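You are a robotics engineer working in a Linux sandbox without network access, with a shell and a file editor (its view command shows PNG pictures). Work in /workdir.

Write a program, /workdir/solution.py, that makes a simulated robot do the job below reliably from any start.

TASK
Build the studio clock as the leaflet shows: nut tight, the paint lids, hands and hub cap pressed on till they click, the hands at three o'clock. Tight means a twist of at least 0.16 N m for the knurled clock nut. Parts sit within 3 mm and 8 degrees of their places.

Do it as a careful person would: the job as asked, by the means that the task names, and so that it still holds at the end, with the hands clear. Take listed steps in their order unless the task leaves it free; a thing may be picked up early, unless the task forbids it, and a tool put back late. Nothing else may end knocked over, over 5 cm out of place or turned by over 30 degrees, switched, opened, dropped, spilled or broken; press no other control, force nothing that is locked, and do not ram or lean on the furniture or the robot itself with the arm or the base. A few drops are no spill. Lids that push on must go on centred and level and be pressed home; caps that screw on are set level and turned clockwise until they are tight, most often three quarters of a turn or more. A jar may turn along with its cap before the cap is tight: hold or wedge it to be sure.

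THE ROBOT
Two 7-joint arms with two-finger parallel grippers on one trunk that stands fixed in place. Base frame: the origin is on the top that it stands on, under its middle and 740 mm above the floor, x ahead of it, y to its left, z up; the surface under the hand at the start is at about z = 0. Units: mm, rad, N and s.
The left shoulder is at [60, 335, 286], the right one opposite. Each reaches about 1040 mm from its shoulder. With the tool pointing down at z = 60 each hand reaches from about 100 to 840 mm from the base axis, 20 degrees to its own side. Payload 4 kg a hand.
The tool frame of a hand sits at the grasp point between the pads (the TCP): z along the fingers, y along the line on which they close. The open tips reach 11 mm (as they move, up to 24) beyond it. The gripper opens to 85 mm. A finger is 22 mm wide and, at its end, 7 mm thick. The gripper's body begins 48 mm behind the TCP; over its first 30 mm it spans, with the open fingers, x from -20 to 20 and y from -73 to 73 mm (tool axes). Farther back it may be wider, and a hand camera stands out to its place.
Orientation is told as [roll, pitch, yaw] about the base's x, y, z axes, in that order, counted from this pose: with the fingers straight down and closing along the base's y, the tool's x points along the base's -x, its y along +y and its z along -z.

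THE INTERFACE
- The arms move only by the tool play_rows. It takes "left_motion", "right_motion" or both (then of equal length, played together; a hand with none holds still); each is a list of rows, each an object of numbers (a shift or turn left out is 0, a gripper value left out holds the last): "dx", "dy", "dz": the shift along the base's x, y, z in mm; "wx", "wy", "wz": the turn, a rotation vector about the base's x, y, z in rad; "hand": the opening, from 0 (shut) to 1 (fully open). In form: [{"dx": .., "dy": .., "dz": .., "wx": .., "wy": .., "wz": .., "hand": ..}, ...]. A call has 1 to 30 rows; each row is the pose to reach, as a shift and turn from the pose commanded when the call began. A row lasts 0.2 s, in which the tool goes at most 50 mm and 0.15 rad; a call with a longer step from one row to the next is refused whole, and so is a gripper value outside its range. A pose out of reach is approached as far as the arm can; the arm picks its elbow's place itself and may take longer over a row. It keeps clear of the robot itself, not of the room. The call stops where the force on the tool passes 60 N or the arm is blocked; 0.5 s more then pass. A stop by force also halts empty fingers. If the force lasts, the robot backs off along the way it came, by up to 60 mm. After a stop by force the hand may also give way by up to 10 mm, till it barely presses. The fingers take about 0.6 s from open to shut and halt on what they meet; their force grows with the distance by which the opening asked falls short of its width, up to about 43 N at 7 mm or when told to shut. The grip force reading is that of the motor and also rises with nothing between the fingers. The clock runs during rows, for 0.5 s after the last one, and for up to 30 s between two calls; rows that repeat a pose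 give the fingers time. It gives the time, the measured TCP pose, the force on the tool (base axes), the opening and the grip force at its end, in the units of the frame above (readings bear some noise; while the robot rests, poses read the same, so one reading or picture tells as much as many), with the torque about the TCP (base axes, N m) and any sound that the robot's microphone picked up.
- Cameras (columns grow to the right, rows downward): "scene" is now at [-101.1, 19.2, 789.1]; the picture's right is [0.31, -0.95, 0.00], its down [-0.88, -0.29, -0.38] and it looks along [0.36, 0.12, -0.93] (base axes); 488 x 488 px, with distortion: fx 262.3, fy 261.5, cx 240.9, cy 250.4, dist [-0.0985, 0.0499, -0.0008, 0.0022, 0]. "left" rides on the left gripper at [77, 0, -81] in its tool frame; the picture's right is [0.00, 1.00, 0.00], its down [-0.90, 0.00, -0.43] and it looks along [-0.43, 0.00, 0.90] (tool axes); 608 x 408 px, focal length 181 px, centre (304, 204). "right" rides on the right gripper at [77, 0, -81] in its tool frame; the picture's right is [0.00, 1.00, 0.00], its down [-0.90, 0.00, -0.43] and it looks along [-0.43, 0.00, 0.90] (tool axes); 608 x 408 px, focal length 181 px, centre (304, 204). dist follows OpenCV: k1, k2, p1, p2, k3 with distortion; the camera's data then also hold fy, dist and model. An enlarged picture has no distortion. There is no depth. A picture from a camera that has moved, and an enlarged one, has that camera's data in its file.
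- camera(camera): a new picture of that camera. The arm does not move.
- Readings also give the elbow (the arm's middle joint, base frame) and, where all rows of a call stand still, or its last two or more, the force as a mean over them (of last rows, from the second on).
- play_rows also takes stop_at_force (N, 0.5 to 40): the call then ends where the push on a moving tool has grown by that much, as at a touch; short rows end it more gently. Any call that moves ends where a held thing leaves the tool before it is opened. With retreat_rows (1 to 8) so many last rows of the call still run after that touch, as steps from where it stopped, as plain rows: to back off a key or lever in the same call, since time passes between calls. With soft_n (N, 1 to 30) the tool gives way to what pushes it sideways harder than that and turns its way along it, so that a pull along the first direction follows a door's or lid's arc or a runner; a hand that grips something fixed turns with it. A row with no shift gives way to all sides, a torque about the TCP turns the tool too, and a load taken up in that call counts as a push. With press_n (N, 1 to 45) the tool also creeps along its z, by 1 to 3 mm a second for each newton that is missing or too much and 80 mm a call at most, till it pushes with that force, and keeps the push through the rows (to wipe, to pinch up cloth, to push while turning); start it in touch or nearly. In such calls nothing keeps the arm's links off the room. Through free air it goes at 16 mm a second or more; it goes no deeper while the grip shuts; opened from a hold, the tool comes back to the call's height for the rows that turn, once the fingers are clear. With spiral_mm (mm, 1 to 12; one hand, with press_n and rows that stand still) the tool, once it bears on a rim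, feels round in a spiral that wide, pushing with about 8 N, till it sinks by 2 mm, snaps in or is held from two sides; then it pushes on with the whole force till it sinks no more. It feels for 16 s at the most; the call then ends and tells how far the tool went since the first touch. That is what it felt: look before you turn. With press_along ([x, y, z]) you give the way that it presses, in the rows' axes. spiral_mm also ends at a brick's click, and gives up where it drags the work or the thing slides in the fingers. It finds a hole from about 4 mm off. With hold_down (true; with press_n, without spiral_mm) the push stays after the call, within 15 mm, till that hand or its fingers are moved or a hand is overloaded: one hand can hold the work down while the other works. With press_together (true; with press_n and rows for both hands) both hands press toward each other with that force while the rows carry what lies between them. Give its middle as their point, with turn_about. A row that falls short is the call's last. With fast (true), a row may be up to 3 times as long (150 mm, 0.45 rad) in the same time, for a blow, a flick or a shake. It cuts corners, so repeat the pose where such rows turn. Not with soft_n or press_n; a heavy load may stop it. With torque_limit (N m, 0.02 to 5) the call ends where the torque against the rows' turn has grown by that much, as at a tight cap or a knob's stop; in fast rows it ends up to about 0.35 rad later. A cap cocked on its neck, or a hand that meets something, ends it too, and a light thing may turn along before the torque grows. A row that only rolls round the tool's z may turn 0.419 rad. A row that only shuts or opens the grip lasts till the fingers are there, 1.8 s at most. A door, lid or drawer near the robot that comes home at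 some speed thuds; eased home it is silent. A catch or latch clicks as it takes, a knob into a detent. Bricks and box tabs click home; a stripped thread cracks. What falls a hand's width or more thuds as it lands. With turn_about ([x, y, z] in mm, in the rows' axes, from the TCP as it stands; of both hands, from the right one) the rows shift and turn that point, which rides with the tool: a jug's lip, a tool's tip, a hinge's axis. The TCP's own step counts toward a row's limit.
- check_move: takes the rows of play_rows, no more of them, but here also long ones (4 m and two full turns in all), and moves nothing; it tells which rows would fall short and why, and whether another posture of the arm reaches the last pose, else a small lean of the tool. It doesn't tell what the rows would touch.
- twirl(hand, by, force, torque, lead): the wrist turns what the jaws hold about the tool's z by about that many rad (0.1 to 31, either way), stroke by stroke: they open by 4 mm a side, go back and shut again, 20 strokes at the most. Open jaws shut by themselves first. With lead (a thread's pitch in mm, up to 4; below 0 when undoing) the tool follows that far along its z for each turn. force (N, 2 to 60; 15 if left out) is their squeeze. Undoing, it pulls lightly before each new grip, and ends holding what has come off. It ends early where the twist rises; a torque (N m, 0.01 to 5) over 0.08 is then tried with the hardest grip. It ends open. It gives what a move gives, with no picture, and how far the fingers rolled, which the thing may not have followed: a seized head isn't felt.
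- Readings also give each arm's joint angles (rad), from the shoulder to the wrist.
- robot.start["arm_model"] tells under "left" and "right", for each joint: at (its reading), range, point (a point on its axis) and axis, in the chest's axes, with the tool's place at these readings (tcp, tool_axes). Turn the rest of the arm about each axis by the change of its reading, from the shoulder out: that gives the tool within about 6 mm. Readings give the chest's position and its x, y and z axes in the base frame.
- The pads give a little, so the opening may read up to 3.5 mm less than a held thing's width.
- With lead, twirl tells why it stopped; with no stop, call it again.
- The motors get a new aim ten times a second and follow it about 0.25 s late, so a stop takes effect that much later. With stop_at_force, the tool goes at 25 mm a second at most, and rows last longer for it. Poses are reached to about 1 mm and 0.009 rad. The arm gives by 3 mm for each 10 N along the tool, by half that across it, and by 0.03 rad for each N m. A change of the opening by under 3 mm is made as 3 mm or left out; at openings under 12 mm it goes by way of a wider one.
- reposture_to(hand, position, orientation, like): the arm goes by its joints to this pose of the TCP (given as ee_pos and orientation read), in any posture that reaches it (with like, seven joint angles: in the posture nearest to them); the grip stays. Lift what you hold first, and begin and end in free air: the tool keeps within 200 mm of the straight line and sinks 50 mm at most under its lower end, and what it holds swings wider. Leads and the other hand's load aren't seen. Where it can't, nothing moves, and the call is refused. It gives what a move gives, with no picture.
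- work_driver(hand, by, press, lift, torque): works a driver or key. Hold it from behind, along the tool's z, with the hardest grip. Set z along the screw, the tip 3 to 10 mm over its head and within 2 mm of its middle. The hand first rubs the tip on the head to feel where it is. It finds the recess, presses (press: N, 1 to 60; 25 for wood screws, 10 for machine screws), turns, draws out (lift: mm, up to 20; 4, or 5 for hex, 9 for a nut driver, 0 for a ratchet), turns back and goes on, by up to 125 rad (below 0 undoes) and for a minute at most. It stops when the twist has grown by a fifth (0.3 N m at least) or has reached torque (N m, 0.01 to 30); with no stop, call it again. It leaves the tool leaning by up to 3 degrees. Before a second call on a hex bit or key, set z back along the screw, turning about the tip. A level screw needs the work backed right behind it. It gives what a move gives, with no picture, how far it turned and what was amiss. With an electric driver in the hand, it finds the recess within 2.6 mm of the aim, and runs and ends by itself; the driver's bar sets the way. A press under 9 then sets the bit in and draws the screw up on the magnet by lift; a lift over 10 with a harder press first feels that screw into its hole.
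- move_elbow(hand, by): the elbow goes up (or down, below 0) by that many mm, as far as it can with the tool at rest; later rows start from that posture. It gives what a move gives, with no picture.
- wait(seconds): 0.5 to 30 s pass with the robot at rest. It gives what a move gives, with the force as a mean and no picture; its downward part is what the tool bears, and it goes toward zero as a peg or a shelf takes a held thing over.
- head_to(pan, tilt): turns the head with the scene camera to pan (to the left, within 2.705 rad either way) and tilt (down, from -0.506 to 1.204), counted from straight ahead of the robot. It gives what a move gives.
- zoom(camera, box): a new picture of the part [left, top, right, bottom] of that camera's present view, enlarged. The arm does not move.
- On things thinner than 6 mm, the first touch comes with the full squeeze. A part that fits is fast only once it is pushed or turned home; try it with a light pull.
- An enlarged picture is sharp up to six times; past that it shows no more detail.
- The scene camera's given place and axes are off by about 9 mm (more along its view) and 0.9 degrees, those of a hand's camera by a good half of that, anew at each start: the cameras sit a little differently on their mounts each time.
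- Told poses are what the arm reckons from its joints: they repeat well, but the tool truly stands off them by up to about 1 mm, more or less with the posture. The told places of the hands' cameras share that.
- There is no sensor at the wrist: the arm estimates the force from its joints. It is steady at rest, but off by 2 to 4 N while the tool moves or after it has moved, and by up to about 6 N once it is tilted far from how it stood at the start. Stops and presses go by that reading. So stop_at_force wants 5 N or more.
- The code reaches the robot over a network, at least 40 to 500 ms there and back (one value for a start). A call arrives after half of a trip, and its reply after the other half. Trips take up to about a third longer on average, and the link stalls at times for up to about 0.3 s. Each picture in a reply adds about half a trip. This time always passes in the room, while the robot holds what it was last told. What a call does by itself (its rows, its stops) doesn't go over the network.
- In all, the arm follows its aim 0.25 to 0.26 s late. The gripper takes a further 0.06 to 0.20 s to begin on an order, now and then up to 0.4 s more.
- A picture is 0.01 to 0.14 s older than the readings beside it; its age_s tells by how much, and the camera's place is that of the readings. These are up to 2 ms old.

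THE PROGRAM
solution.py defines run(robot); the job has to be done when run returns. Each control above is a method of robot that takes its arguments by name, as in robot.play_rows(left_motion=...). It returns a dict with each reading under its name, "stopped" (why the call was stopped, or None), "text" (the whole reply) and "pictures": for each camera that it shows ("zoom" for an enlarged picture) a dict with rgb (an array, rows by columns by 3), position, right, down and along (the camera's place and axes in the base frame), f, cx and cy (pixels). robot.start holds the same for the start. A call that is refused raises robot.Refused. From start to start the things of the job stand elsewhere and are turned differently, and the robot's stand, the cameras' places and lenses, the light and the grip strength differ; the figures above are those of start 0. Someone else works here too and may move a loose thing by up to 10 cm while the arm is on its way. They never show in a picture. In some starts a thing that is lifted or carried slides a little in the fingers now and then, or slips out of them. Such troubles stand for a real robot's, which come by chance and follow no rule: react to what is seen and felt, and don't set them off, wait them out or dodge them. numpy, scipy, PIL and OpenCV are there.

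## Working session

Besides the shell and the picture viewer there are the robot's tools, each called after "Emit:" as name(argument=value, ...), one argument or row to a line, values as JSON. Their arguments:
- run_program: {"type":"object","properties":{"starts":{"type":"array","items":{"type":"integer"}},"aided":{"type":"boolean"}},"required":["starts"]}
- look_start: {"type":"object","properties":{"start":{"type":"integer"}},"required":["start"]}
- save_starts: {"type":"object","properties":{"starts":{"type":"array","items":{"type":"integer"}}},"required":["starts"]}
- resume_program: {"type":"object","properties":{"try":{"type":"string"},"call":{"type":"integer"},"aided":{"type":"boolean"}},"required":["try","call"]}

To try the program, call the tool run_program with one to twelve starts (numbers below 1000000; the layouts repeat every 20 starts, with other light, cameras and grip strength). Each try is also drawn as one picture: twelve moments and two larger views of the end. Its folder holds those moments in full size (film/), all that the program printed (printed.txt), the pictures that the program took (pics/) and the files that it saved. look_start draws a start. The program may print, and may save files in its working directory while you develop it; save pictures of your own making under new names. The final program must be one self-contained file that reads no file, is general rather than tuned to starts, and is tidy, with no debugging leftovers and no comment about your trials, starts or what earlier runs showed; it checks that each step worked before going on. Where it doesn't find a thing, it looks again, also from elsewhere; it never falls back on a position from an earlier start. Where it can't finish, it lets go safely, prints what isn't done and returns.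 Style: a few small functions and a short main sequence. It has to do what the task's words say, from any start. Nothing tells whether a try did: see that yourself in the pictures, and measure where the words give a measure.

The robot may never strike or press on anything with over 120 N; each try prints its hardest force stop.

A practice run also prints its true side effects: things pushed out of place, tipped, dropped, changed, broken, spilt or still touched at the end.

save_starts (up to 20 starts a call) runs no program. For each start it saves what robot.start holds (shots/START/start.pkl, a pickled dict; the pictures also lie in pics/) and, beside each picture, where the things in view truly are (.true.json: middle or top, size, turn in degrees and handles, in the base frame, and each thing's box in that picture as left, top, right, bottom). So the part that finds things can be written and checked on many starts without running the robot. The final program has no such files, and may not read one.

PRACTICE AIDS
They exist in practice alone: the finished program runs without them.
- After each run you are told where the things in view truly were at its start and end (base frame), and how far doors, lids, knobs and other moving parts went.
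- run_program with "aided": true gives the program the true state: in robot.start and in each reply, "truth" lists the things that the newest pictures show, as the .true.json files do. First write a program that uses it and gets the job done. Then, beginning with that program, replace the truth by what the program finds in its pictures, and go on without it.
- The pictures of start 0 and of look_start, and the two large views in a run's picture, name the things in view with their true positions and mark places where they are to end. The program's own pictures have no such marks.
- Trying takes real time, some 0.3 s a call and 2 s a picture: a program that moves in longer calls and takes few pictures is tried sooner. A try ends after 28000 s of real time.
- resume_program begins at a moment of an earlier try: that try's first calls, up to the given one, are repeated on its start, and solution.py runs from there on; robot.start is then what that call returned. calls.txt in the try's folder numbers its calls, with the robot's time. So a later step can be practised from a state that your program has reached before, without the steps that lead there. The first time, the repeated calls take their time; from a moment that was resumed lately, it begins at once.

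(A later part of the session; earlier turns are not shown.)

```bash
cd /workdir && cat src/70_fitting.py
```

```text
# ---------------------------------------------------------------- fitting the parts

def place_movement(bench, arm, part, put):
    arm.lower(insert(arm, part, put, 7), 6)


def place_gasket(bench, arm, part, put):
    """The gasket is tight on the thread; it is started in the grip."""
    insert(arm, part, put, 25)
    arm.press(14, rows=5)
    arm.ease()


def place_palette(bench, arm, part, put):
    """The palette hides the clock and tips in the fingers where it bears on something, so it is watched on the way down."""
    def level():
        return lean(np.linalg.inv(arm.load) @ check_hold(arm, part)) < 0.016

    for short in (39, 17, 4):
        put = insert(arm, part, put, short, level)
    arm.lower(put, 6)


def place_washer(bench, arm, part, put):
    """The finger tips reach below the washer, so it slides the last bit by itself."""
    insert(arm, part, put, 4.5)


def place_nut(bench, arm, part, put):
    """Sets the nut on the thread and gives it a first turn."""
    insert(arm, part, put, 7)
    arm.press(6, rows=4)
    bench.wound = 0.0
    wind(bench, arm, PI)


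def place_snap(bench, arm, part, put):
    """Lids and cap are first pressed in the grip; a hand only lightly, for its hub turns when the pads slide on it."""
    insert(arm, part, put, 2)
    for force in [7] if part in hands else [17, 25]:
        if not arm.clicked:
            arm.press(force)
    arm.ease()


def come_over(bench, part, opening):
    """Holds the empty hand above a part that is at its seat."""
    arm, stance = stance_over(bench, part)
    bench.use(arm).limber()
    arm.travel(stance, opening=part.gape)
    bench.sight_clock(arm)
    arm.go(stance_on(bench.seat(part), *stance[3:]), opening=opening, dwell=4)
    return arm


def tamp(bench, part, top, opening, home):
    """Presses on a part's top with the finger tips till it is home, ever harder while it does not give way."""
    arm = come_over(bench, part, opening)
    above, force = arm.stance, 22
    arm.lower(at_height(above, top))
    for _ in range(6):
        before = arm.height()
        arm.press(force, rows=10)
        if done := home(arm):
            break
        force = min(force + 8 * (arm.height() > before - 5), 45)
    arm.ease()
    arm.grip(opening + 12)
    arm.go(above)
    arm.grip(40)
    if not done:
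        raise Trouble(f"the {part.name} does not go home")


def push_gasket(bench, part):
    tamp(bench, part, 33, 14, lambda arm: arm.height() < 23.5)


def push_washer(bench, part):
    """The washer may hang cocked on the thread."""
    if not sits(bench, bench.arm, part):
        tamp(bench, part, 33, 14, lambda arm: arm.height() < 33.5)


def clicked(bench):
    return any(arm.clicked for arm in bench.arms)


def push_snap(bench, part):
    if not clicked(bench):
        top = bench.seat(part)[2, 3] + (25 if part in lids else 14)
        tamp(bench, part, top, {hour_hand: 9.5, minute_hand: 8}.get(part, 0), lambda arm: arm.clicked)


def coax(bench, part, shift=(0, 0, 0), turn=0.0):
    """Grips a part that is on the shaft, and shifts or turns it with whatever it is fast to."""
    arm = come_over(bench, part, part.gape)
    pick = stance_through(arm, apply(bench.seat(part), part.middle), part.seat[2, 3] + 2.5, *arm.stance[3:])
    pick[3] -= turn
    arm.go(at_height(pick, arm.stance[2]))
    if arm.lower(pick) < 1.5:
        arm.grip(0)
        arm.move(pick + (*shift, turn, 0), step=4, dwell=3, stop_at_force=20)
    let_go(arm, part)


def make_room(bench, part):
    """Slides the clock away from a part that lies too close to it for the fingers."""
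    topmost = [other for other in (nut, *hands) if other in bench.built][-1]
    shift = best_shift(bench, xy(bench.seen[part].frame))
    coax(bench, topmost, shift)
    bench.clock = pose(*shift) @ bench.clock
    bench.find_clock()


def set_hand(bench, part):
    """Sets a hand right by its hub while it still turns on the shaft, and then presses it home."""
    for _ in range(3):
        shift, turn = offset(bench, bench.arm, part)
        if clicked(bench) or abs(turn) < 0.04 or shift > 2:
            break
        coax(bench, part, turn=-turn)
    push_snap(bench, part)


def stroke_end(arm):
    """The yaw at which a clockwise stroke of the wrist ends."""
    return min(arm.yaw(arm.stance, roll) for roll in (0.45, 0.45 + 1.5 * PI))


def wind(bench, arm, angle, **options):
    """Turns the gripped nut clockwise by this angle, or as far as the wrist goes."""
    before = arm.stance[3]
    arm.roll_to(max(before - angle, min(stroke_end(arm), before)), dwell=2, **options)
    bench.wound += before - arm.stance[3]


def wind_home(bench, arm):
    """Turns the nut in small steps through the rest of a stroke; tells whether it got tight.

    The torque's reading is rough. Surer signs are that the whole clock turns along or that the fingers ride up on the nut's
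    corners; either takes 0.2 N m. The last steps are made while pressing the clock down, which gives some margin."""
    narrowest = arm.opening
    bench.sight_clock(arm, turn=0.25)
    while arm.stance[3] > stroke_end(arm) + 0.5:
        before, narrowest = heading(bench.clock), min(narrowest, arm.opening)
        wind(bench, arm, 0.2)
        bench.sight_clock(arm, turn=0.2)
        if wrap(before - heading(bench.clock)) > 0.07 or arm.opening > narrowest + 0.9:
            for _ in range(2):
                wind(bench, arm, 0.17, press_n=6)
                bench.sight_clock(arm, turn=0.2)
            arm.ease()
            return True
    return False


def tighten(bench, part):
    """Turns the nut down stroke by stroke: briskly along the free thread, then with care till it is tight."""
    arm = come_over(bench, part, part.gape)
    middle = arm.stance[:2]
    for _ in range(12):
        arm.roll_to(stroke_end(arm) + 1.5 * PI)
        if arm.lower(stance_at(middle, 34, arm.stance[3])) > 2:
            raise Trouble("the fingers found no room beside the nut")
        arm.grip(0)
        if not holds(arm, part):
            raise Trouble("the nut is not between the fingers")
        if bench.wound < FREE_THREAD:
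            wind(bench, arm, FREE_THREAD - bench.wound, torque_limit=0.55)
        if wind_home(bench, arm):
            let_go(arm, part)
            bench.find_clock()
            return come_over(bench, part, part.gape)
        arm.grip(part.gape)
    raise Trouble("the nut does not tighten")


def plan_turn(bench, goal):
    """The easiest way for an arm to take the back by its movement toward a goal."""
    turn = np.clip(wrap(heading(goal) - heading(bench.clock)), -1.7, 1.7)
    change = pose(*xy(goal), 0, heading(bench.clock) + turn) @ np.linalg.inv(bench.clock)
    options = []
    for arm, grip, tilt in itertools.product(bench.arms, movement.grips, TILTS):
        pick = pick_stance(arm, movement, bench.seat(movement), grip, tilt)
        put = stance_of(change @ tool(pick), pick[3])
        options.append(Plan(arm.strain(pick) + arm.strain(put) + 5 * abs(tilt) + arm.parked / 2, arm, pick, put))
    return min(options, key=lambda plan: plan.cost)


def face_clock(bench):
    """Turns the back by its movement so that the palette will have room."""
    goal = best_clock_pose(bench)
    for _ in range(4):
        if abs(wrap(heading(goal) - heading(bench.clock))) < 0.1 and length(xy(goal) - xy(bench.clock)) < 8:
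            return
        plan, before = plan_turn(bench, goal), bench.clock
        arm = bench.use(plan.arm).limber()
        arm.travel(at_height(plan.pick, 70), opening=movement.gape)
        bench.sight_clock(arm)
        if length(xy(bench.clock) - xy(before)) > 10:
            goal = best_clock_pose(bench)
            continue
        pick = stance_of(bench.clock @ np.linalg.inv(before) @ tool(plan.pick), plan.pick[3])
        arm.go(at_height(pick, 70))
        if arm.lower(raised(pick, 1)) < 2:
            arm.grip(0)
            held = np.linalg.inv(arm.now) @ bench.clock
            arm.move(at_height(plan.put, arm.stance[2]), step=10, dwell=2)
            bench.clock = pose(*xy(arm.now @ held), 0, heading(arm.now @ held))
        let_go(arm, movement)
        bench.sight_clock(arm)


PLACE = {movement: place_movement, gasket: place_gasket, palette: place_palette, washer: place_washer, nut: place_nut}
SECURE = {gasket: push_gasket, washer: push_washer, nut: tighten, hour_hand: set_hand, minute_hand: set_hand,
          **dict.fromkeys([*lids, cap], push_snap)}


# ---------------------------------------------------------------- the job

def bring(bench, part):
    """Takes a part to its seat, or to a spare place from which it is easier to fit."""
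    if part is palette:
        face_clock(bench)
    plan = approach(bench, part)
    if nut in bench.built and hemmed_in(bench, part, plan.pick):
        make_room(bench, part)
        return
    plan = take(bench, part, plan)
    arm = plan.arm
    if not plan.final:
        set_down(bench, arm, part, raised(plan.put, -1))
        return
    PLACE.get(part, place_snap)(bench, arm, part, hover(bench, arm, part))
    del bench.seen[part]
    bench.placed = part
    let_go(arm, part)


def look_for(bench, part):
    """Finds a part that was lost from sight, at its seat or on the table."""
    bench.find_clock()
    arm, stance = stance_over(bench, part)
    bench.use(arm).limber()
    arm.travel(at_height(stance, CARRY), opening=85)
    if sits(bench, arm, part):
        bench.placed = part
        return
    bench.survey()
    if part not in bench.seen:
        raise Trouble(f"the {part.name} is nowhere to be seen")


def attempt(bench, part):
    if part not in bench.seen:
        look_for(bench, part)
    for _ in range(6):
        if bench.placed is not part:
            bring(bench, part)
    if bench.placed is part and part in SECURE:
        SECURE[part](bench, part)
    if bench.placed is not part or not sits(bench, bench.arm, part):
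        raise Trouble(f"the {part.name} does not sit in its place")
    bench.built.append(part)


def recover(bench, part):
    """Empties the hand safely after a try that failed."""
    arm, bench.placed = bench.arm, None
    if arm.load is not None and still_holds(arm, part):
        set_down(bench, arm, part, arm.source)
        bench.find_clock()
        return
    if arm.load is not None:
        bench.seen.pop(part, None)
    if arm.stance[2] < 70:
        arm.grip(max(arm.opening + 4, part.gape) if arm.opening < 60 else arm.opening)
    arm.load = None
    arm.start_afresh()


def mount(bench, part, tries=6):
    """Fits one part; after a mishap it looks where the part has got to and tries again."""
    for arm in bench.arms:
        arm.clicked = False
    for failures in range(tries):
        bench.wary = failures > 0
        try:
            attempt(bench, part)
            break
        except (Trouble, bench.robot.Refused):
            with suppress(Trouble, bench.robot.Refused):
                recover(bench, part)
            if failures + 1 == tries:
                raise
    if part in (movement, palette, lids[-1]):
        bench.sight_shaft(bench.arm)


def prepare(bench):
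    """Finds the back, calibrates the hands' cameras on it and looks the table over."""
    for arm in bench.arms:
        arm.go(at_height(arm.stance, 310))
    bench.find_back()
    for arm in bench.arms:
        if length(xy(bench.clock) - arm.shoulder) < 790:
            bench.calibrate(arm, back)
    bench.survey()


def inspect(bench):
    """Looks the finished clock over; gives the parts that have left their places."""
    bench.arm.grip(85)
    return [part for part in (*hands, cap) if not sits(bench, bench.arm, part)]


def withdraw(bench):
    """Opens the hands and takes them clear of the work."""
    for arm in sorted(bench.arms, key=lambda arm: arm is not bench.arm):
        with suppress(Trouble, bench.robot.Refused):
            if arm.load is not None:
                arm.lower(at_height(arm.stance, 0))
                arm.grip(min(arm.opening + 9, 85))
            arm.park()


def run(robot):
    bench = Bench(robot)
    try:
        prepare(bench)
        for part in STEPS:
            mount(bench, part)
        for part in inspect(bench):
            print(f"The {part.name} does not seem to be in its place.")
    except Exception as trouble:
        print(f"Stopped: {trouble}. Not fitted:", ", ".join(part.name for part in STEPS if part not in bench.built))
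    withdraw(bench)
```

```bash
cd /workdir && cat src/60_handling.py
```

```text
# ---------------------------------------------------------------- taking and bringing

def refind(bench, arm, part):
    """Looks for a part near where it was last seen."""
    last = bench.seen[part].frame
    for radius in (part.shape.size + 60, 400):
        view = bench.masked(arm.look(last[:3, 3], radius))
        found = likeliest(sightings(view, part, last[2, 3], last), last)
        if found and found.score > 0.4 and length(xy(found.frame) - xy(last)) < 135:
            grounds = bench.grounds(part, found.frame)
            found.frame = at_level(view, found.frame, np.clip(found.frame[2, 3], min(grounds), max(grounds)))
            if not part.keyed:
                found.frame = pose(*found.frame[:3, 3], heading(last))
            bench.seen[part] = found
            return True
    return False


def measure(bench, arm, part):
    """The pose of a part under the hand, from the sighting from above and a close picture."""
    seen = bench.seen[part]
    views = [seen.view, arm.look(apply(seen.frame, (0, 0, 6)), part.shape.size + 8)]
    close, share = locate(views[1], part.shape, seen.frame, 6, 0.04 * part.keyed, rise=4)
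    z, grounds = crossing(views, [seen.frame[:3, 3], close[:3, 3]])[2], bench.grounds(part, seen.frame)
    share -= wrong_end(views[1], part, close)
    if part.leans and share - stray(z, grounds) < 0.65:
        frame, score = tumbled(views, part, seen.frame, grounds)
        lead = 0.2 if part in lids and not bench.wary else -0.1
        if score > max(0.4, share + lead) and lean(frame) > 0.7 * part.leans[0]:
            return frame
    if share < (0.25 if part in lids else 0.4):
        if bench.wary:
            bench.doubt(part)
        raise Trouble(f"the {part.name} is not where it was")
    ground = min(grounds, key=lambda ground: abs(ground - z))
    return at_level(views[1], close, np.clip(z, ground - 1.3, ground + 1.3))


def look_down(bench, arm, part, plan):
    """Finds a part afresh from nearly straight above, or with all of the palette in view, and else from another side."""
    def cost(stance):
        halfway = (apply(tool(stance), LENS)[:2] + middle) / 2
        off_centre = spans[0] - length(stance[:2] - middle)
        return (awkwardness(bench, arm, stance) + 0.4 * abs(stance[3] - plan.pick[3]) + off_centre / 50
                + max(0, 20 - from_posts(halfway)) / 5)

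    middle, spans = xy(bench.seen[part].frame), (20, 0) if part is palette else (80, 50, 20)
    yaws = plan.pick[3] + wrap(angles(12))
    stances = sorted((stance_at(middle + span * direction(yaw), CARRY, yaw) for yaw in yaws for span in spans), key=cost)
    for _ in range(2):
        arm.travel(next(filter(arm.reaches, stances), stances[0]), opening=85)
        if refind(bench, arm, part):
            return True
        stances = [stance for stance in stances if length(apply(tool(stance), LENS) - apply(arm.now, LENS)) > 45]
    return False


def approach(bench, part):
    """Finds the part afresh from above with the arm that is to take it; gives that arm's plan."""
    plan = choose(bench, part, bench.arms)
    for looks in range(4):
        arm = plan.arm
        if not arm.calibrated:
            bench.calibrate(arm, bench.landmark(arm))
        if part is palette:
            bench.sight_shaft(arm)
        before = bench.seen[part].frame
        if not look_down(bench, arm, part, plan):
            bench.doubt(part)
            raise Trouble(f"the {part.name} is not where it was")
        stayed = length(xy(bench.seen[part].frame) - xy(before)) < 20
        plan = choose(bench, part, [arm] if stayed and looks else bench.arms)
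        if stayed and plan.arm is arm:
            return plan
    raise Trouble(f"the {part.name} does not stay in its place")


def close_on(bench, arm, part, pick, frame):
    """Lowers the open fingers around a part that lies in this pose, and grips it till the opening is steady."""
    bench.misses.append(pick)
    if arm.lower(pick) > (5 if lean(frame) > 0.1 else 1.5):
        raise Trouble(f"the fingers found no room beside the {part.name}")
    for _ in range(6):
        before = arm.opening
        arm.grip(part.squeeze)
        if holds(arm, part, 2.5) and abs(arm.opening - before) < 0.5:
            break
    else:
        raise Trouble(f"the {part.name} is not between the fingers")
    bench.misses.pop()
    arm.load, arm.source = np.linalg.inv(arm.now) @ frame, pick
    arm.load[1, 3] -= apply(arm.load, part.shape.centre)[1]


def take(bench, part, plan):
    """Measures a part from close by and grips it; gives the plan for carrying it."""
    arm, handle = plan.arm, plan.handle or part
    arm.travel(at_height(plan.pick, CARRY), opening=handle.gape + 5 * (part is not palette))
    if arm.lower(raised(plan.pick, 45 if part is movement else 32)) > 4:
        bench.doubt(part)
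        raise Trouble(f"something is in the way above the {part.name}")
    frame = measure(bench, arm, part)
    if lean(frame) > 0.1:
        plan = choose_righting(bench, part, frame)
        plan.arm.travel(at_height(plan.pick, CARRY), opening=part.gape + 5)
        close_on(bench, plan.arm, part, plan.pick, frame)
        return plan
    bench.seen[part].frame = frame
    grip = min(grips(handle, frame), key=lambda grip: abs(wrap(heading(frame) + grip - plan.pick[3])))
    pick = pick_stance(arm, handle, frame, grip, plan.pick[4])
    arm.go(at_height(pick, arm.stance[2]))
    close_on(bench, arm, handle, pick, frame)
    return plan


def holds(arm, part, slack=3.5):
    return abs(arm.opening - part.width) < slack


def check_hold(arm, part):
    """The pose of a held part in the tool's frame, as the camera shows it."""
    expected, shape = arm.now @ arm.load, squeezed_gasket(arm.opening) if part is gasket else part.shape
    view = arm.look(apply(expected, (0, 0, 6)), shape.size + 8)
    loose = {"rise": 3, "tip": 0.05} if part is palette else {}
    frame, share = locate(view, shape, expected, 3, 0.15 * part.keyed, **loose)
    slid, slid_share = locate_held(view, shape, expected, arm.now, 0.25 * (part in (movement, palette)))
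    sunk, tipped = expected[2, 3] - slid[2, 3], lean(np.linalg.inv(expected) @ slid)
    if sunk > 1.7 and slid_share > share - 0.1 or tipped > 0.06 and slid_share > share + 0.1:
        frame, share = slid, slid_share
    if share < 0.3 or not holds(arm, part):
        raise Trouble(f"the {part.name} has slipped in the fingers")
    return np.linalg.inv(arm.now) @ frame


def still_holds(arm, part):
    """The soft gasket does not show in the fingers' opening, so it is looked for."""
    held = arm.now @ arm.load
    return fit(arm.look(held[:3, 3], 30), part.marks[:1], held) > 0.4 if part is gasket else holds(arm, part)


def hover(bench, arm, part):
    """Brings a held part above its seat; gives the stance that would seat it."""
    for _ in range(4):
        _, put = best_put(bench, arm, part, arm.load, bench.seat(part), not part.keyed)
        arm.travel(raised(put, 76 - part.seat[2, 3] - min(part.tip, 0)))
        arm.load = check_hold(arm, part)
        held = arm.now @ arm.load
        if part is not palette:
            bench.sight_clock(arm, [apply(held, points) for points in part.shape.solids or [part.shape.points]])
        seat = bench.seat(part)
        shift = seat[:3, 3] - held[:3, 3]
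        turn = wrap(heading(seat) - heading(held)) * part.keyed
        if length(shift[:2]) < 6 and abs(turn) < 0.2 and lean(held) < 0.04:
            return stance_of(pose(*seat[:3, 3], turn) @ pose(*-held[:3, 3]) @ arm.now, arm.stance[3])
    raise Trouble(f"the {part.name} does not stay over its seat")


def set_down(bench, arm, part, put):
    """Stands a held part on the ground below a stance."""
    put = at_height(put, max(put[2], -1))
    arm.travel(raised(put, 15))
    arm.lower(put, 7)
    frame = arm.now @ arm.load
    spot = apply(frame, part.shape.centre)
    ground = min(bench.grounds(part, frame), key=lambda ground: abs(ground - part.shape.foot(frame)))
    bench.seen[part].frame = pose(*spot[:2], ground, heading(frame))
    let_go(arm, part)


def let_go(arm, part):
    arm.load = None
    arm.grip(part.gape)
    arm.go(at_height(arm.stance, CARRY))


def insert(arm, part, put, short, clear=lambda: True):
    """Lowers a held part to so far short of its seat; where it bears on a rim, it is lifted and tried a little aside.

    Gives the stance that seats it."""
    for offset in np.vstack([[0, 0], 0.9 * direction(angles(5) * 2), 1.7 * direction(angles(7) * 3)]):
        aim = stance_at(put[:2] + offset, *put[2:])
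        arm.go(at_height(aim, arm.stance[2]), dwell=3)
        if arm.lower(raised(aim, short)) < 1.8 and clear():
            return aim
        arm.go(at_height(aim, arm.height() + 5))
    raise Trouble(f"the {part.name} does not go in")


def offset(bench, arm, part):
    """How far a part is shifted and turned from its place, as the empty hand's camera shows it."""
    if part is palette:
        arm.go(stance_at(xy(bench.clock), CARRY, *arm.stance[3:]))
    bench.sight_clock(arm)
    seat = bench.seat(part)
    view = bench.masked(arm.look(apply(seat, (0, 0, 6)), part.shape.size + 8), bench.built[STEPS.index(part) + 1:])
    frame, share = locate(view, SUNK_MOVEMENT if part is movement else part.shape, seat, 5, 0.3 * part.keyed)
    return length(xy(frame) - xy(seat)) if share > 0.25 else np.inf, wrap(heading(frame) - heading(seat)) * part.keyed


def sits(bench, arm, part):
    shift, turn = offset(bench, arm, part)
    return shift < (2.6 if part in (movement, *hands, cap) else 1.6) and abs(turn) < (0.125 if part in hands else 0.09)
```

```bash
cd /workdir && cat src/10_geometry.py src/15_parts.py src/17_colours.py src/18_kit.py
```

```text
"""Builds the studio clock. Units: mm, rad, N. Poses are 4 x 4 matrices in the base frame."""
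import itertools
from contextlib import suppress
from dataclasses import dataclass, replace
from functools import cached_property

import cv2
import numpy as np
from scipy.ndimage import binary_opening, distance_transform_edt, map_coordinates
from scipy.optimize import least_squares
from scipy.spatial.transform import Rotation

PI = np.pi


class Trouble(Exception):
    """A step did not work."""


# ---------------------------------------------------------------- poses

def pose(x=0.0, y=0.0, z=0.0, yaw=0.0, pitch=0.0, roll=0.0):
    (a, b, c), (p, q, r) = np.cos([yaw, pitch, roll]).tolist(), np.sin([yaw, pitch, roll]).tolist()
    return np.array([[a * b, a * q * r - p * c, a * q * c + p * r, x],
                     [p * b, p * q * r + a * c, p * q * c - a * r, y],
                     [-q, b * r, b * c, z], [0, 0, 0, 1]], float)


def nudge(step):
    """The pose that a shift and a rotation vector make."""
    frame = pose(*step[:3])
    frame[:3, :3] = Rotation.from_rotvec(step[3:6]).as_matrix()
    return frame


def shifted(frame, step, axes=np.eye(3)):
    """A pose after a shift and a turn about its own origin, both told in the given axes."""
    step = np.asarray(step, float)
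    return pose(*frame[:3, 3]) @ nudge(np.r_[axes @ step[:3], axes @ step[3:6]]) @ pose(*-frame[:3, 3]) @ frame


def apply(frame, points):
    return np.asarray(points, float) @ frame[:3, :3].T + frame[:3, 3]


def xy(frame):
    return frame[:2, 3]


def heading(frame):
    return np.arctan2(frame[1, 0], frame[0, 0])


def lean(frame):
    return np.arccos(np.clip(frame[2, 2], -1, 1))


def wrap(angle):
    return (angle + PI) % (2 * PI) - PI


def length(vectors):
    return np.linalg.norm(vectors, axis=-1)


def direction(angle):
    return np.stack([np.cos(angle), np.sin(angle)], -1)


# ---------------------------------------------------------------- shapes

def circle(radius, z, centre=(0.0, 0.0), count=48):
    points = centre + radius * direction(np.arange(count) * 2 * PI / count)
    return np.c_[points, np.full(count, z)]


def turned(*profile):
    """A convex solid of revolution from (radius, z) pairs."""
    return np.vstack([circle(radius, z) for radius, z in profile])


def box(xs, ys, zs):
    return np.array([(x, y, z) for x in xs for y in ys for z in zs], float)


def block(xs, ys, zs, chamfer):
    """A box with its edges taken off."""
    sides = np.array([xs, ys, zs], float)
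    return np.vstack([box(*sides + np.outer(inset, (chamfer, -chamfer))) for inset in 1 - np.eye(3)])


def rod(z, *profile):
    """A convex round rod along x from (radius, x) pairs."""
    return turned(*profile)[:, [2, 0, 1]] + [0, 0, z]


class Shape:
    """What shows of a thing: convex solids (later ones in front), rims (with the sign of their step in
    brightness) and the two ends of bores that one sees through."""

    def __init__(self, solids=(), rims=(), bores=()):
        self.solids, self.rims, self.bores = list(solids), list(rims), list(bores)
        self.points = np.vstack(self.solids + [rim for rim, _ in self.rims])
        self.bulk = np.vstack([self.points, self.points * (1, 1, 0)])
        self.size = max(length(self.points[:, :2]))
        self.centre = np.array([0, 0, self.points[:, 2].max() / 2])

    def resting(self, frame, spot, ground):
        """The pose, turned as this one, in which the centre is above a spot and the lowest point on the ground."""
        return pose(*spot - apply(frame, self.centre)[:2], ground - self.foot(frame)) @ frame

    def foot(self, frame):
        return apply(frame, self.bulk)[:, 2].min()


def clock_hand(hub, bore, reach):
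    """A clock hand that points along x."""
    shank = rod(2.6, (2, -18.3), (2.6, -6), (2.8, reach - 9), (2, reach - 4.5), (0.2, reach))
    return Shape([shank, turned((hub, 0), (hub, 7.3), (hub - 0.5, 7.8))], [(circle(bore, 7.8), 0)])


def ring(outer, inner, height, narrowed=1.0):
    scale = (1, narrowed, 1)
    return Shape([turned((outer, 0), (outer, height)) * scale], bores=[[circle(inner, z) * scale for z in (0, height)]])


# ---------------------------------------------------------------- the parts' shapes

# The clock's frame: x toward three o'clock, y toward twelve, the origin under the shaft.
POCKET_SIDE = [(28.8, -28.8), (28.8, -13.05), (46.1, -13.05), (46.1, 13.05), (28.8, 13.05), (28.8, 28.8),
               (9.8, 28.8), (9.8, 40)]
POCKET = np.array([(x, y, 20) for x, y in POCKET_SIDE] + [(-x, y, 20) for x, y in POCKET_SIDE[::-1]])
BOARD = [(-102 * share, 11 * share, 107.5 - 30.5 * share) for share in np.linspace(0, 1, 5)]    # the palette as discs
PINS = [(36, 45), (-36, 45)]
WELLS = {hour: 80 * direction(PI / 2 - hour * PI / 6) for hour in range(1, 13)}
SHAFT = [turned((4.9, 16), (4.9, 37), (3.9, 39)), turned((3.0, 39), (3.0, 47), (2.4, 48)),
         turned((1.7, 48), (1.7, 60), (0.8, 62))]
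FREE_THREAD = 33.0      # the angle by which the nut spins down before it can bear on the washer

BACK = Shape([turned((100, 0), (100, 20))], [(POCKET, 1)])
SUNK_MOVEMENT = Shape(SHAFT, [(circle(3, 16, (0, 33.5)), -1)])
MOVEMENT = Shape([block((-8.6, 8.6), (27, 38.5), (0, 15.4), 0.5), block((-27.6, 27.6), (-27.6, 27.6), (0, 15.8), 1), *SHAFT],
                 SUNK_MOVEMENT.rims)
PALETTE = Shape(rims=[(circle(12.35, 8, well), 1) for well in WELLS.values()]
                + [(circle(3.1, 8, pin), 1) for pin in PINS] + [(circle(4.8, 8), 1)])
GASKET, WASHER = ring(12.6, 5.35, 2), ring(10.6, 5.35, 1.3)
NUT = Shape(rims=[(circle(10.2, 10), 0), (circle(5.2, 10), 1)])
LID = Shape([turned((9.1, 15), (9.1, 17.8), (1.5, 21.2)), turned((10.4, 0), (11.5, 1.2), (11.8, 6), (11.8, 15.8), (11, 17))],
            [(circle(10.35, 17), 0)])
HOUR_HAND, MINUTE_HAND = clock_hand(7.8, 3.2, 48), clock_hand(6.8, 1.95, 65)
CAP = Shape([turned((6.2, 0), (6.4, 8.9), (3.5, 11.5))])


def squeezed_gasket(opening):
    return ring(12.6, 5.3, 1.8, min(1, (opening - 4.2) / 21))


# ---------------------------------------------------------------- colours

# As they show once a picture is balanced so that the table has its colour.
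TABLE = (150, 175, 150)
COLOURS = [("table", TABLE), ("table", (95, 113, 96)), ("wood", (177, 142, 92)), ("wood", (140, 108, 70)),
           ("slate", (93, 109, 113)), ("rubber", (168, 81, 64)), ("brass", (224, 187, 73)), ("brass", (150, 115, 35)),
           ("brass", (226, 215, 105)), ("brass", (226, 220, 145)),
           ("yellow", (234, 220, 62)), ("orange", (219, 138, 59)), ("red", (196, 62, 54)), ("pink", (232, 124, 161)),
           ("purple", (143, 85, 155)), ("blue", (60, 108, 175)), ("teal", (52, 159, 152)), ("green", (147, 200, 74)),
           ("brown", (113, 80, 58)), ("black", (55, 56, 54)), ("grey", (132, 138, 135)), ("white", (232, 239, 223))]
GROUND, UNSEEN = "table wood", len(COLOURS)


def among(colours):
    """For each of the known colours, whether it is one of these; a half for what is out of sight."""
    return np.array([name in colours.split() for name, _ in COLOURS] + [0.5])


def hue_and_tone(rgb):
    red, green, blue = np.moveaxis(np.log(np.asarray(rgb, np.float32) + 20), -1, 0)
    return np.stack([red - green, blue - green, 0.1 * (red + green + blue)], -1)


def colour_labels(rgb):
    """For each pixel, the number of the nearest of the known colours."""
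    rgb = cv2.GaussianBlur(rgb, (0, 0), 0.8)
    red, blue, tone = np.moveaxis(hue_and_tone(rgb), -1, 0)
    greenish = (abs(red + blue + 0.26) < 0.13) & (abs(red - blue) < 0.22) & (tone > 1.35)
    table = np.median(rgb[greenish], 0) if greenish.mean() > 0.02 else TABLE
    known = hue_and_tone([colour for _, colour in COLOURS])
    return np.argmax(hue_and_tone(rgb * np.divide(TABLE, table)) @ known.T - np.sum(known ** 2, 1) / 2, -1)


def dots(z, *spots):
    return np.array([(x, y, z) for x, y in spots], float)


def rings(z, *radii):
    return np.vstack([circle(radius, z, count=12) for radius in radii])


# Marks tell a thing by the colours at points of it; the first point is the one to search for.
def lid_marks(colour):
    return [(colour, rings(17, 0, 4, 7.5)), (GROUND, rings(8.5, 17, 19)), (GROUND, rings(8.5, 23, 27))]


def hand_marks(tip, reach):
    return [(tip, box((reach - 7, reach - 9, reach - 5), [0], [4])), ("black", box(range(-10, reach - 26, 4), [0], [5])),
            ("black grey", rings(7, 4.5)), (GROUND, box((-16, 15, 25, 35), (-7.5, 7.5), [2]))]


BACK_MARKS = [("slate", dots(20, (0, -70))), ("slate", rings(20, 70, 90)), (GROUND, rings(10, 120))]
MOVEMENT_MARKS = [("black", box((18, -18, -22, 22), (-20, -10, 10, 20), [16])),
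                  ("black grey slate", box((-6, 6), (30, 34), [15])),
                  (GROUND, dots(10, (-23, 37), (23, 37), (-18, 40), (18, 40))), (GROUND, rings(8, 50))]
PALETTE_MARKS = [("wood", dots(8, (-52, 0))), ("wood", rings(8, 30, 100)), ("wood", box((-115, -165), (-15, 0, 15), [8])),
                 ("table", dots(8, (-140, 12), (-195, 0), (-140, 92), (-150, -85), (122, 0), (0, 125), (0, -125)))]
GASKET_MARKS = [("rubber red", rings(2, 8, 10.5)), ("wood brown black", rings(2, 1.5)), (GROUND + " brown", rings(0, 17))]
WASHER_MARKS = [("brass yellow", rings(1, 7.5, 8.5)), ("wood brown black", rings(1, 1.5)), (GROUND + " brown", rings(0, 15))]
NUT_MARKS = [("white grey", rings(10, 7.5, 8.5)), ("black brown slate wood", rings(10, 1.5)), (GROUND, rings(5, 19))]
CAP_MARKS = [("brass", dots(7, (0, 0))), ("brass yellow white", rings(7, 2, 4.5)),
             (GROUND, rings(5, 10.5, 12)), (GROUND, rings(5, 15, 18))]


# ---------------------------------------------------------------- the kit

def angles(count):
    return np.arange(count) * 2 * PI / count


@dataclass(eq=False)
class Part:
    name: str
    shape: Shape
    marks: list
    seat: np.ndarray            # its place in the clock's frame
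    width: float = 0.0          # between the pads
    gape: float = 0.0           # the opening that lets it go
    tip: float = 0.0            # how high above its foot the finger tips end
    squeeze: float = 0.0        # the opening asked while it is held
    middle: tuple = (0, 0, 5)   # the point between the pads, before the turn of the grip
    grips: tuple = tuple(angles(24))
    grounds: tuple = (0, 8)     # the heights at which it may lie, the likeliest first
    yaws: int = 1               # how many turns to try when looking for it
    keyed: bool = False         # whether its turn matters
    leans: tuple = ()           # the angles from upright at which it may also come to rest
    fuss: float = 5             # the cost of fitting it with the tool tilted


def lid(colour, hour):
    return Part(colour + " lid", LID, lid_marks(colour), pose(*WELLS[hour], 24.2), 23.3, 30, 9, middle=(0, 0, 13),
                leans=(0.35, PI / 2, 2.65, PI))


back = Part("back", BACK, BACK_MARKS, pose(), grounds=(0,), keyed=True)
movement = Part("movement", MOVEMENT, MOVEMENT_MARKS, pose(z=4), 55, 64, grips=(PI / 2, -PI / 2), yaws=24, keyed=True,
                leans=(0.15,), fuss=30)
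gasket = Part("gasket", GASKET, GASKET_MARKS, pose(z=20), 22.5, 36, -4.5, 19.3, (0, 0, 1), grounds=(16, 8, 0))
palette = Part("palette", PALETTE, PALETTE_MARKS, pose(z=21.5), 66, 73, -4.5, 0, (69.3, 0, 5),
               grips=tuple(angles(12)[3:10]), grounds=(29.5, 0), yaws=36, keyed=True)
washer = Part("washer", WASHER, WASHER_MARKS, pose(z=29.7), 22.4, 32, -3.5, 18, (0, 0, 1), grounds=(16, 8, 0))
nut = Part("nut", NUT, NUT_MARKS, pose(z=30.7), 21.5, 29, 1.5, grounds=(8, 0), leans=(0.25, 0.55), fuss=40)
lids = [lid(colour, hour) for colour, hour in zip(
    "pink red orange yellow green teal blue purple white grey black brown".split(), (3, 2, 1, 12, 7, 6, 5, 4, 11, 10, 9, 8))]
hour_hand = Part("hour hand", HOUR_HAND, hand_marks("red rubber", 48), pose(z=43.7), 16.3, 24, 1.7,
                 grips=(0, PI), grounds=(8, 0), yaws=72, keyed=True)
minute_hand = Part("minute hand", MINUTE_HAND, hand_marks("blue", 65), pose(z=52.3, yaw=PI / 2), 14.3, 22, 1.7,
                   grips=(0, PI), grounds=(8, 0), yaws=72, keyed=True)
hands = [hour_hand, minute_hand]
cap = Part("hub cap", CAP, CAP_MARKS, pose(z=60.5), 13.3, 21, 1.7, leans=(0.5, PI / 2, 2.5, PI))
stem = replace(movement, width=9.8, gape=24, tip=20, middle=(0, 0, 26), grips=tuple(angles(24)))  # the movement by its shaft
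STEPS = [movement, gasket, palette, washer, nut, *lids, *hands, cap]


def columns(built):
    """The clock with these parts on it as upright cylinders, in rows of x, y, radius and height."""
    rows = [(0, 0, 100, 17)] + [(0, 0, 11, 66)] * (movement in built) + [(*disc, 26) for disc in BOARD] * (palette in built)
    rows += [(*xy(part.seat), 12, 45) for part in lids if part in built]
    for hand in [part for part in hands if part in built]:
        rows += [(*xy(hand.seat @ pose(x)), 5, 58) for x in np.arange(-15, hand.shape.size, 6)]
    return np.array(rows)


def face(built):
    """What shows of the clock once these parts are on it."""
    if palette not in built:
        return BACK
    top = 28.8 if nut in built else 29.6
    return Shape([apply(part.seat, turned((12.35, 4.6), (11.8, 15.3), (11.2, 16.5))) for part in lids if part in built],
                 [(circle(12.35, top, xy(part.seat)), 1) for part in lids if part not in built]
                 + [(circle(3.1, top, pin), 1) for pin in PINS])
```

```bash
cd /workdir && cat src/20_vision.py src/25_finding.py
```

```text
# ---------------------------------------------------------------- pictures

class View:
    """A picture with its camera; mount is the camera's true pose relative to the told one."""

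    def __init__(self, picture, mount=np.eye(4)):
        self.rgb = np.asarray(picture["rgb"], np.float32)
        self.focal, self.middle = picture["f"], np.array([picture["cx"], picture["cy"]])
        self.told = pose(*picture["position"])
        axes = np.array([picture["right"], picture["down"], picture["along"]]).T
        self.told[:3, :3] = Rotation.from_matrix(axes).as_matrix()
        self.camera = self.told @ mount
        self.blockers = []
        self.blurs = {}

    def project(self, points):
        local = (points - self.camera[:3, 3]) @ self.camera[:3, :3]
        return self.middle + self.focal * local[..., :2] / np.maximum(local[..., 2:], 1.0)

    def on_level(self, pixels, z):
        """Where the rays of these pixels meet a level plane."""
        flat = (np.asarray(pixels, float) - self.middle) / self.focal
        rays = np.concatenate([flat, np.ones_like(flat[..., :1])], -1) @ self.camera[:3, :3].T
        return self.camera[:3, 3] + rays * (z - self.camera[2, 3]) / np.minimum(rays[..., 2:], -0.05)

    def scale(self, point):
        """Pixels for a millimetre at that point."""
        return self.focal / max((point - self.camera[:3, 3]) @ self.camera[:3, 2], 1.0)

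    def shows(self, pixels, margin=3):
        return np.all((pixels > margin) & (pixels < np.array(self.rgb.shape[1::-1]) - 1 - margin), -1)

    def sample(self, pixels, blur=1.0):
        if blur not in self.blurs:
            self.blurs[blur] = cv2.GaussianBlur(self.rgb, (0, 0), blur)
        grid = np.clip(pixels, -9, 999).astype(np.float32)
        return cv2.remap(self.blurs[blur], grid, None, cv2.INTER_LINEAR, borderMode=cv2.BORDER_REPLICATE)

    @cached_property
    def labels(self):
        labels = colour_labels(self.rgb).astype(np.uint8)
        for solid in self.blockers:
            cv2.fillConvexPoly(labels, self.contour(solid).astype(np.int32), UNSEEN)
        return labels

    def has(self, colours, points):
        """Which points have one of these colours; a half where they are out of sight."""
        pixels = self.project(points)
        columns, rows = np.moveaxis(np.clip(pixels + 0.5, 0, np.array(self.labels.shape[::-1]) - 1).astype(int), -1, 0)
        return among(colours)[np.where(self.shows(pixels, 0), self.labels[rows, columns], UNSEEN)]

    def hull(self, points):
        return cv2.convexHull(self.project(points).astype(np.float32), returnPoints=False)[:, 0]

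    def contour(self, points):
        return cv2.convexHull(self.project(points).astype(np.float32))[:, 0]


def spread(view, frame, loop, spacing):
    """Points spaced evenly along a closed line in the picture, with its outward normals there."""
    loop = np.vstack([loop, loop[:1]])
    pixels = view.project(apply(frame, loop))
    steps = np.diff(pixels, axis=0)
    run = np.r_[0, np.cumsum(length(steps))]
    at = np.linspace(0, run[-1], int(np.clip(run[-1] / spacing, 10, 90)), endpoint=False) + 1e-3
    points = np.stack([np.interp(at, run, column) for column in loop.T], 1)
    along = steps[np.clip(np.searchsorted(run, at) - 1, 0, len(steps) - 1)]
    sense = np.sign(np.sum(pixels[:-1, 0] * pixels[1:, 1] - pixels[1:, 0] * pixels[:-1, 1]))
    return points, sense * along[:, ::-1] * [1, -1] / np.maximum(length(along)[:, None], 1e-9)


def inside(pixels, hull, margin):
    """Which pixels lie within a hull that is widened by the margin."""
    result = np.all((pixels > hull.min(0) - margin) & (pixels < hull.max(0) + margin), 1)
    result[result] = [cv2.pointPolygonTest(hull, tuple(pixel), True) > -margin for pixel in pixels[result]]
    return result


def outline(view, shape, frame):
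    """The edges of a shape that should be in sight: own points, normals in the picture, signs of the step."""
    solids = [apply(frame, solid) for solid in shape.solids]
    hulls = [view.contour(solid) for solid in solids]
    lines = [(solid[view.hull(solids[i])], 0, hulls[i + 1:], None) for i, solid in enumerate(shape.solids)]
    elevation = (view.camera[:3, 3] - frame[:3, 3]) @ frame[:3, 2]
    lines += [(rim, sign, [], None) for rim, sign in shape.rims if elevation > rim[0, 2] + 25]
    lines += [(ends[i], 0, [], view.contour(apply(frame, ends[1 - i]))) for ends in shape.bores for i in (0, 1)]
    blockers = [view.contour(solid) for solid in view.blockers]
    found = []
    for loop, sign, covers, window in lines:
        points, normals = spread(view, frame, loop, 6.0)
        pixels = view.project(apply(frame, points))
        seen = view.shows(pixels, 6) & (window is None or inside(pixels, window, 0.3))
        for hull in covers + blockers:
            seen &= ~inside(pixels, hull, 3)
        found.append((points[seen], normals[seen], np.full(seen.sum(), sign)))
    return [np.concatenate(column) for column in zip(*found)]


def contrast(inner, outer, signs):
    """Strength of a colour step, relative to the brightness; none where its sign is wrong."""
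    step = outer - inner
    strength = length(step) / (length(outer + inner) / 2 + 90)
    return np.where(signs * step.sum(-1) < 0, 0.0, strength)


def search(view, shape, frame, reach, turn=0.0, plane=np.eye(3)):
    """The shift and turn in a plane, within reach, that lays the outline best on the picture's edges."""
    scale = view.scale(frame[:3, 3])
    size = shape.size
    step = max(reach / 8, 1.5 / scale)
    while True:
        blur = round(max(1.0, 0.6 * step * scale), 1)
        ticks = np.arange(-np.ceil(reach / step), np.ceil(reach / step) + 1) * step
        shifts = box(ticks, ticks, [0]) @ plane.T
        turns = np.ceil(turn * size / step / 1.5)
        best = (-1.0, frame)
        for angle in np.linspace(-turn, turn, 2 * int(turns) + 1):
            trial = shifted(frame, np.r_[0, 0, 0, 0, 0, angle], plane)
            points, normals, signs = outline(view, shape, trial)
            if len(points) < 8:
                continue
            pixels = view.project(apply(trial, points) + shifts[:, None])
            steps = contrast(view.sample(pixels - blur * normals, blur), view.sample(pixels + blur * normals, blur), signs)
            scores = np.mean(steps / (steps + 0.08), 1)
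            if scores.max() > best[0]:
                best = (scores.max(), pose(*shifts[scores.argmax()]) @ trial)
        frame = best[1]
        if step * scale < 2.5:
            return frame
        reach, turn, step = 1.5 * step, min(turn, 2 * step / size), step / 2.5


def edges(view, shape, frame, reach):
    """For each point of the outline, the strongest edge within reach (pixels) along its normal."""
    points, normals, signs = outline(view, shape, frame)
    if len(points) < 8:
        return points, normals, normals, np.zeros(len(points), bool)
    pixels = view.project(apply(frame, points))
    offsets = np.arange(-reach - 1.5, reach + 1.6, 0.5)
    colours = view.sample(pixels[:, None] + normals[:, None] * offsets[:, None])
    steps = length(colours[:, 4:] - colours[:, :-4]) * (contrast(colours[:, :-4], colours[:, 4:], signs[:, None]) > 0)
    rows, peak = np.arange(len(points)), np.clip(steps.argmax(1), 1, steps.shape[1] - 2)
    before, top, after = (steps[rows, peak + k] for k in (-1, 0, 1))
    fine = offsets[peak + 2] + 0.25 * (before - after) / np.minimum(before - 2 * top + after, -1e-6)
    return points, normals, pixels + normals * fine[:, None], (top >= np.maximum(before, after)) & (top > 7)


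def adjust(views, shape, place, slack, reaches=(5, 3, 2.5)):
    """Fits numbers, each known to within its slack, to the edges; place turns them into the shape's pose.

    Gives the numbers and the share of the outline that lies on edges."""
    def misses(numbers):
        frame = place(numbers * slack)
        return np.concatenate([np.sum((view.project(apply(frame, points[found])) - pixels[found]) * normals[found], 1)
                               for view, (points, normals, pixels, found) in zip(views, matches)])

    def costs(numbers):
        miss = misses(numbers)
        return np.r_[np.sign(miss) * np.sqrt(np.log1p((3 * miss / reach) ** 2)) / 2, numbers]

    numbers = np.zeros(len(slack))
    for reach in reaches:
        frame = place(numbers * slack)
        matches = [edges(view, shape, frame, reach) for view in views]
        numbers = least_squares(costs, numbers, x_scale="jac", max_nfev=15).x
    return numbers * slack, np.sum(np.abs(misses(numbers)) < 1.3) / max(sum(len(m[0]) for m in matches), 25)


def locate(view, shape, guess, reach, turn=0.0, rise=0.0, tip=0.0):
    """The pose of a shape near a guess, and the share of its outline that the picture confirms."""
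    frame = search(view, shape, guess, reach, turn)
    slack = np.array([3, 3, rise, tip, tip, min(turn, 0.1)])
    numbers, share = adjust([view], shape, lambda numbers: shifted(frame, numbers), slack)
    return shifted(frame, numbers), share


def locate_held(view, shape, guess, hand, turn):
    """The pose of a shape that may have slid along the pads and turned on them, and the share that is confirmed."""
    pads = hand[:3, [2, 0, 1]]
    frame = search(view, shape, pose(*3 * pads[:, 0]) @ guess, 7, turn, pads[:, [0, 2, 2]] * (1, 0.2, 1))
    slack = np.array([3, 0.1, 0.5, 0.01, 0.01, 0.005 + turn / 8])
    numbers, share = adjust([view], shape, lambda numbers: shifted(frame, numbers, pads), slack)
    return shifted(frame, numbers, pads), share


def calibrate(views, shape, frames):
    """The camera's mount with which all views show the shape in one place, that place, and the share confirmed."""
    def place(numbers):
        for view in views:
            view.camera = view.told @ mount @ nudge(numbers[:6])
        return middle @ pose(numbers[6], numbers[7], 0, numbers[8])

    def costs(numbers):
        points = apply(place(numbers * slack), shape.points)
        misses = [(view.project(points) - pixels).ravel() / 10 for view, pixels in zip(views, seen)]
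        return np.concatenate([*misses, numbers])

    seen = [view.project(apply(frame, shape.points)) for view, frame in zip(views, frames)]
    mount, middle = np.linalg.inv(views[0].told) @ views[0].camera, pose(*xy(frames[0]), 0, heading(frames[0]))
    slack = np.array([6, 6, 6, 0.012, 0.012, 0.012, 20, 20, 0.1])
    numbers = least_squares(costs, np.zeros(9)).x * slack
    mount, middle = mount @ nudge(numbers[:6]), place(numbers)
    numbers, share = adjust(views, shape, place, slack / 2)
    return mount @ nudge(numbers[:6]), place(numbers), share


def spot(view, marks, ground, yaws):
    """Level poses at which a thing's marks fit the picture, each with its score, the best first."""
    colours, points = marks[0]
    size = max(length(points[:, :2]).max() for _, points in marks)
    stride = int(np.clip(size * view.focal / view.camera[2, 3] / 16, 1, 12))
    pixels = np.argwhere(among(colours)[view.labels[::stride, ::stride]] == 1)[:, ::-1] * stride
    anchors = view.on_level(pixels, ground + points[0, 2])
    anchors = anchors[length(anchors - view.camera[:3, 3]) < 1400]
    trials = []
    for yaw in yaws:
        turn = pose(yaw=yaw)
        places = anchors - apply(turn, points[0])
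        scores = np.ones(len(places))
        for names, marked in marks:
            scores = scores * view.has(names, places[:, None] + apply(turn, marked)).mean(1)
            places, scores = places[scores > 0.15], scores[scores > 0.15]
        trials.append(np.c_[places, np.full(len(places), yaw), scores])
    trials, found = np.vstack(trials), []
    while len(trials) and len(found) < 3:
        best = trials[trials[:, 4].argmax()]
        near = length(trials[:, :2] - best[:2]) < size
        alike = trials[near & (trials[:, 4] > 0.9 * best[4]) & (trials[:, 3] == best[3])]
        found.append((best[4], pose(*alike.mean(0)[:4])))
        trials = trials[~near]
    return found


# ---------------------------------------------------------------- finding things

@dataclass
class Sighting:
    score: float
    frame: np.ndarray
    view: View


def fit(view, marks, frame):
    return np.prod([view.has(colours, apply(frame, points)).mean() for colours, points in marks])


def pin_holes(view, frame):
    """How much darker a palette in this pose is where its pin holes should be."""
    def tone(radius):
        return view.sample(view.project(apply(frame, [circle(radius, 8, pin, 12) for pin in PINS]))).mean()

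    return 1 - tone(2.4) / tone(7)


def right_way_round(view, frame, before=None):
    """The palette's wells look the same at every hour; its outline tells the turn, with its pin holes or its turn before."""
    def score(trial):
        hint = pin_holes(view, trial) if before is None else 0.15 * (abs(wrap(heading(trial) - before)) < PI / 12)
        return fit(view, palette.marks, trial) + hint

    return max((frame @ pose(yaw=yaw) for yaw in angles(12)), key=score)


def sightings(view, part, ground, before=None):
    """Where a picture may show the part, judged by its colours and its outline; before is its last known pose."""
    found, guesses = [], spot(view, part.marks, ground, angles(part.yaws))
    if part.keyed and before is not None:
        guesses.append((fit(view, part.marks, before), before))
    for colours, guess in guesses:
        turn = PI if part in (back, movement) else 0.2 * part.keyed
        frame, share = locate(view, part.shape, guess, 3 + part.shape.size / 8, turn, rise=4)
        score = share * (1 + colours) / 2 if part is palette or guess is before else colours * (1 + share) / 2
        found.append(Sighting(score, right_way_round(view, frame) if part is palette else frame, view))
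    return found


def likeliest(found, near):
    """The best of some sightings; those near the given pose count for more."""
    return max(found, key=lambda seen: seen.score - length(xy(seen.frame) - xy(near)) / 3000, default=None)


def at_level(view, frame, z):
    """The level pose at this height that looks the same from the camera."""
    return pose(*view.on_level(view.project(frame[:3, 3]), z), heading(frame))


def crossing(views, points):
    """The point nearest to the lines of sight to these points."""
    rays = [point - view.camera[:3, 3] for view, point in zip(views, points)]
    across = [np.eye(3) - np.outer(ray, ray) / (ray @ ray) for ray in rays]
    return np.linalg.solve(sum(across), sum(matrix @ point for matrix, point in zip(across, points)))


def stray(z, grounds):
    """How unlikely it is that a thing's lowest point is at this height."""
    return 0.06 * max(min(abs(z + 0.7 - ground) for ground in grounds) - 1.5, 0)


def wrong_end(view, part, frame):
    """How unlikely this pose is by the end that it shows: a lid's underside is plain, the cap's has a dark bore."""
    def tones(z, inner, outer):
        points = [circle(radius, z, count=24) for radius in np.arange(inner, outer, 0.5)]
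        return view.sample(view.project(apply(frame, points)), 2.0).sum(-1)

    ray = view.camera[:3, 3] - apply(frame, part.shape.centre)
    facing = ray @ frame[:3, 2] / length(ray)
    if part not in (*lids, cap) or abs(facing) < 0.35:
        return 0.0
    if part is cap:
        end = tones(10.5 * (facing > 0), 1, 4.6)
        underside = end.min() < 0.47 * np.median(end)
    else:
        end = tones(17.3, 2, 10.1) if facing > 0 else tones(0, 2, 8.1)
        underside = np.abs(np.diff(end, 2, 0)).max(0).mean() < 0.038 * (end.mean() + 60)
    return 0.4 * (underside == (facing > 0))


def tumbled(views, part, upright, grounds):
    """The upright, leaning or lying pose that best fits a picture from above and a close one, and its score."""
    shape, found = Shape(part.shape.solids) if part.shape.solids else part.shape, []
    ground = min(grounds, key=lambda ground: abs(ground - upright[2, 3]))
    for angle, toward in [(0, 0), *itertools.product(part.leans, angles(8))]:
        guess = shape.resting(shifted(upright, [0, 0, 0, *angle * direction(toward), 0]), xy(upright), ground)
        above, share_above = locate(views[0], shape, guess, 6, 0.1 if part.keyed else 0.4, tip=0.05)
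        close, share = locate(views[1], shape, above, 7, 0.1, rise=4, tip=0.15)
        centres = [apply(frame, shape.centre) for frame in (above, close)]
        frame = pose(*crossing(views, centres) - centres[1]) @ close
        doubt = stray(shape.foot(frame), grounds) + wrong_end(views[1], part, close) + 0.05 * (angle > 0)
        found.append((frame, np.sqrt(share_above * share) - doubt))
    return max(found, key=lambda pair: pair[1])


class Table:
    """Where the top was seen to be bare, and where the leaflets and the wall stand."""
    CELL = 8.0
    GRID = np.stack(np.meshgrid(np.arange(-160, 960, CELL), np.arange(-1200, 1600, CELL), [0.0], indexing="ij"), -1)[:, :, 0]

    def __init__(self, views, low):
        seen = np.any([view.has("table", self.GRID) == 1 for view in views], 0)
        self.bare = cv2.medianBlur(seen.astype(np.uint8), 3) > 0
        self.wall = np.percentile(self.GRID[self.bare][:, 0], 99.5)
        tall = ~self.bare & (self.GRID[..., 0] > LANE + 70)
        for frame in low:
            tall &= length(self.GRID[..., :2] - xy(frame)) > 125
        tall = binary_opening(tall, np.ones((7, 18)))
        self.from_tall = (distance_transform_edt(~tall) - distance_transform_edt(tall)) * self.CELL

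    def read(self, chart, points):
        cells = (points[..., :2] - self.GRID[0, 0, :2]) / self.CELL
        return map_coordinates(chart, np.moveaxis(cells, -1, 0), order=1, mode="nearest")

    def room(self, points, taken, spared):
        """How far the points are from all that lies on the top; taken and spared are (spot, radius) pairs."""
        bare = self.bare.copy()
        for discs, value in ((spared, True), (taken, False)):
            for middle, radius in discs:
                bare[length(self.GRID[..., :2] - middle) < radius] = value
        return self.read(distance_transform_edt(bare) * self.CELL, points)

    def clearance(self, points):
        """How far points in the air are from the wall and from the leaflets, which lean back."""
        return np.minimum(self.read(self.from_tall, points - 0.55 * points[:, 2:] * [1, 0, 0]), self.wall - points[:, 0])
```

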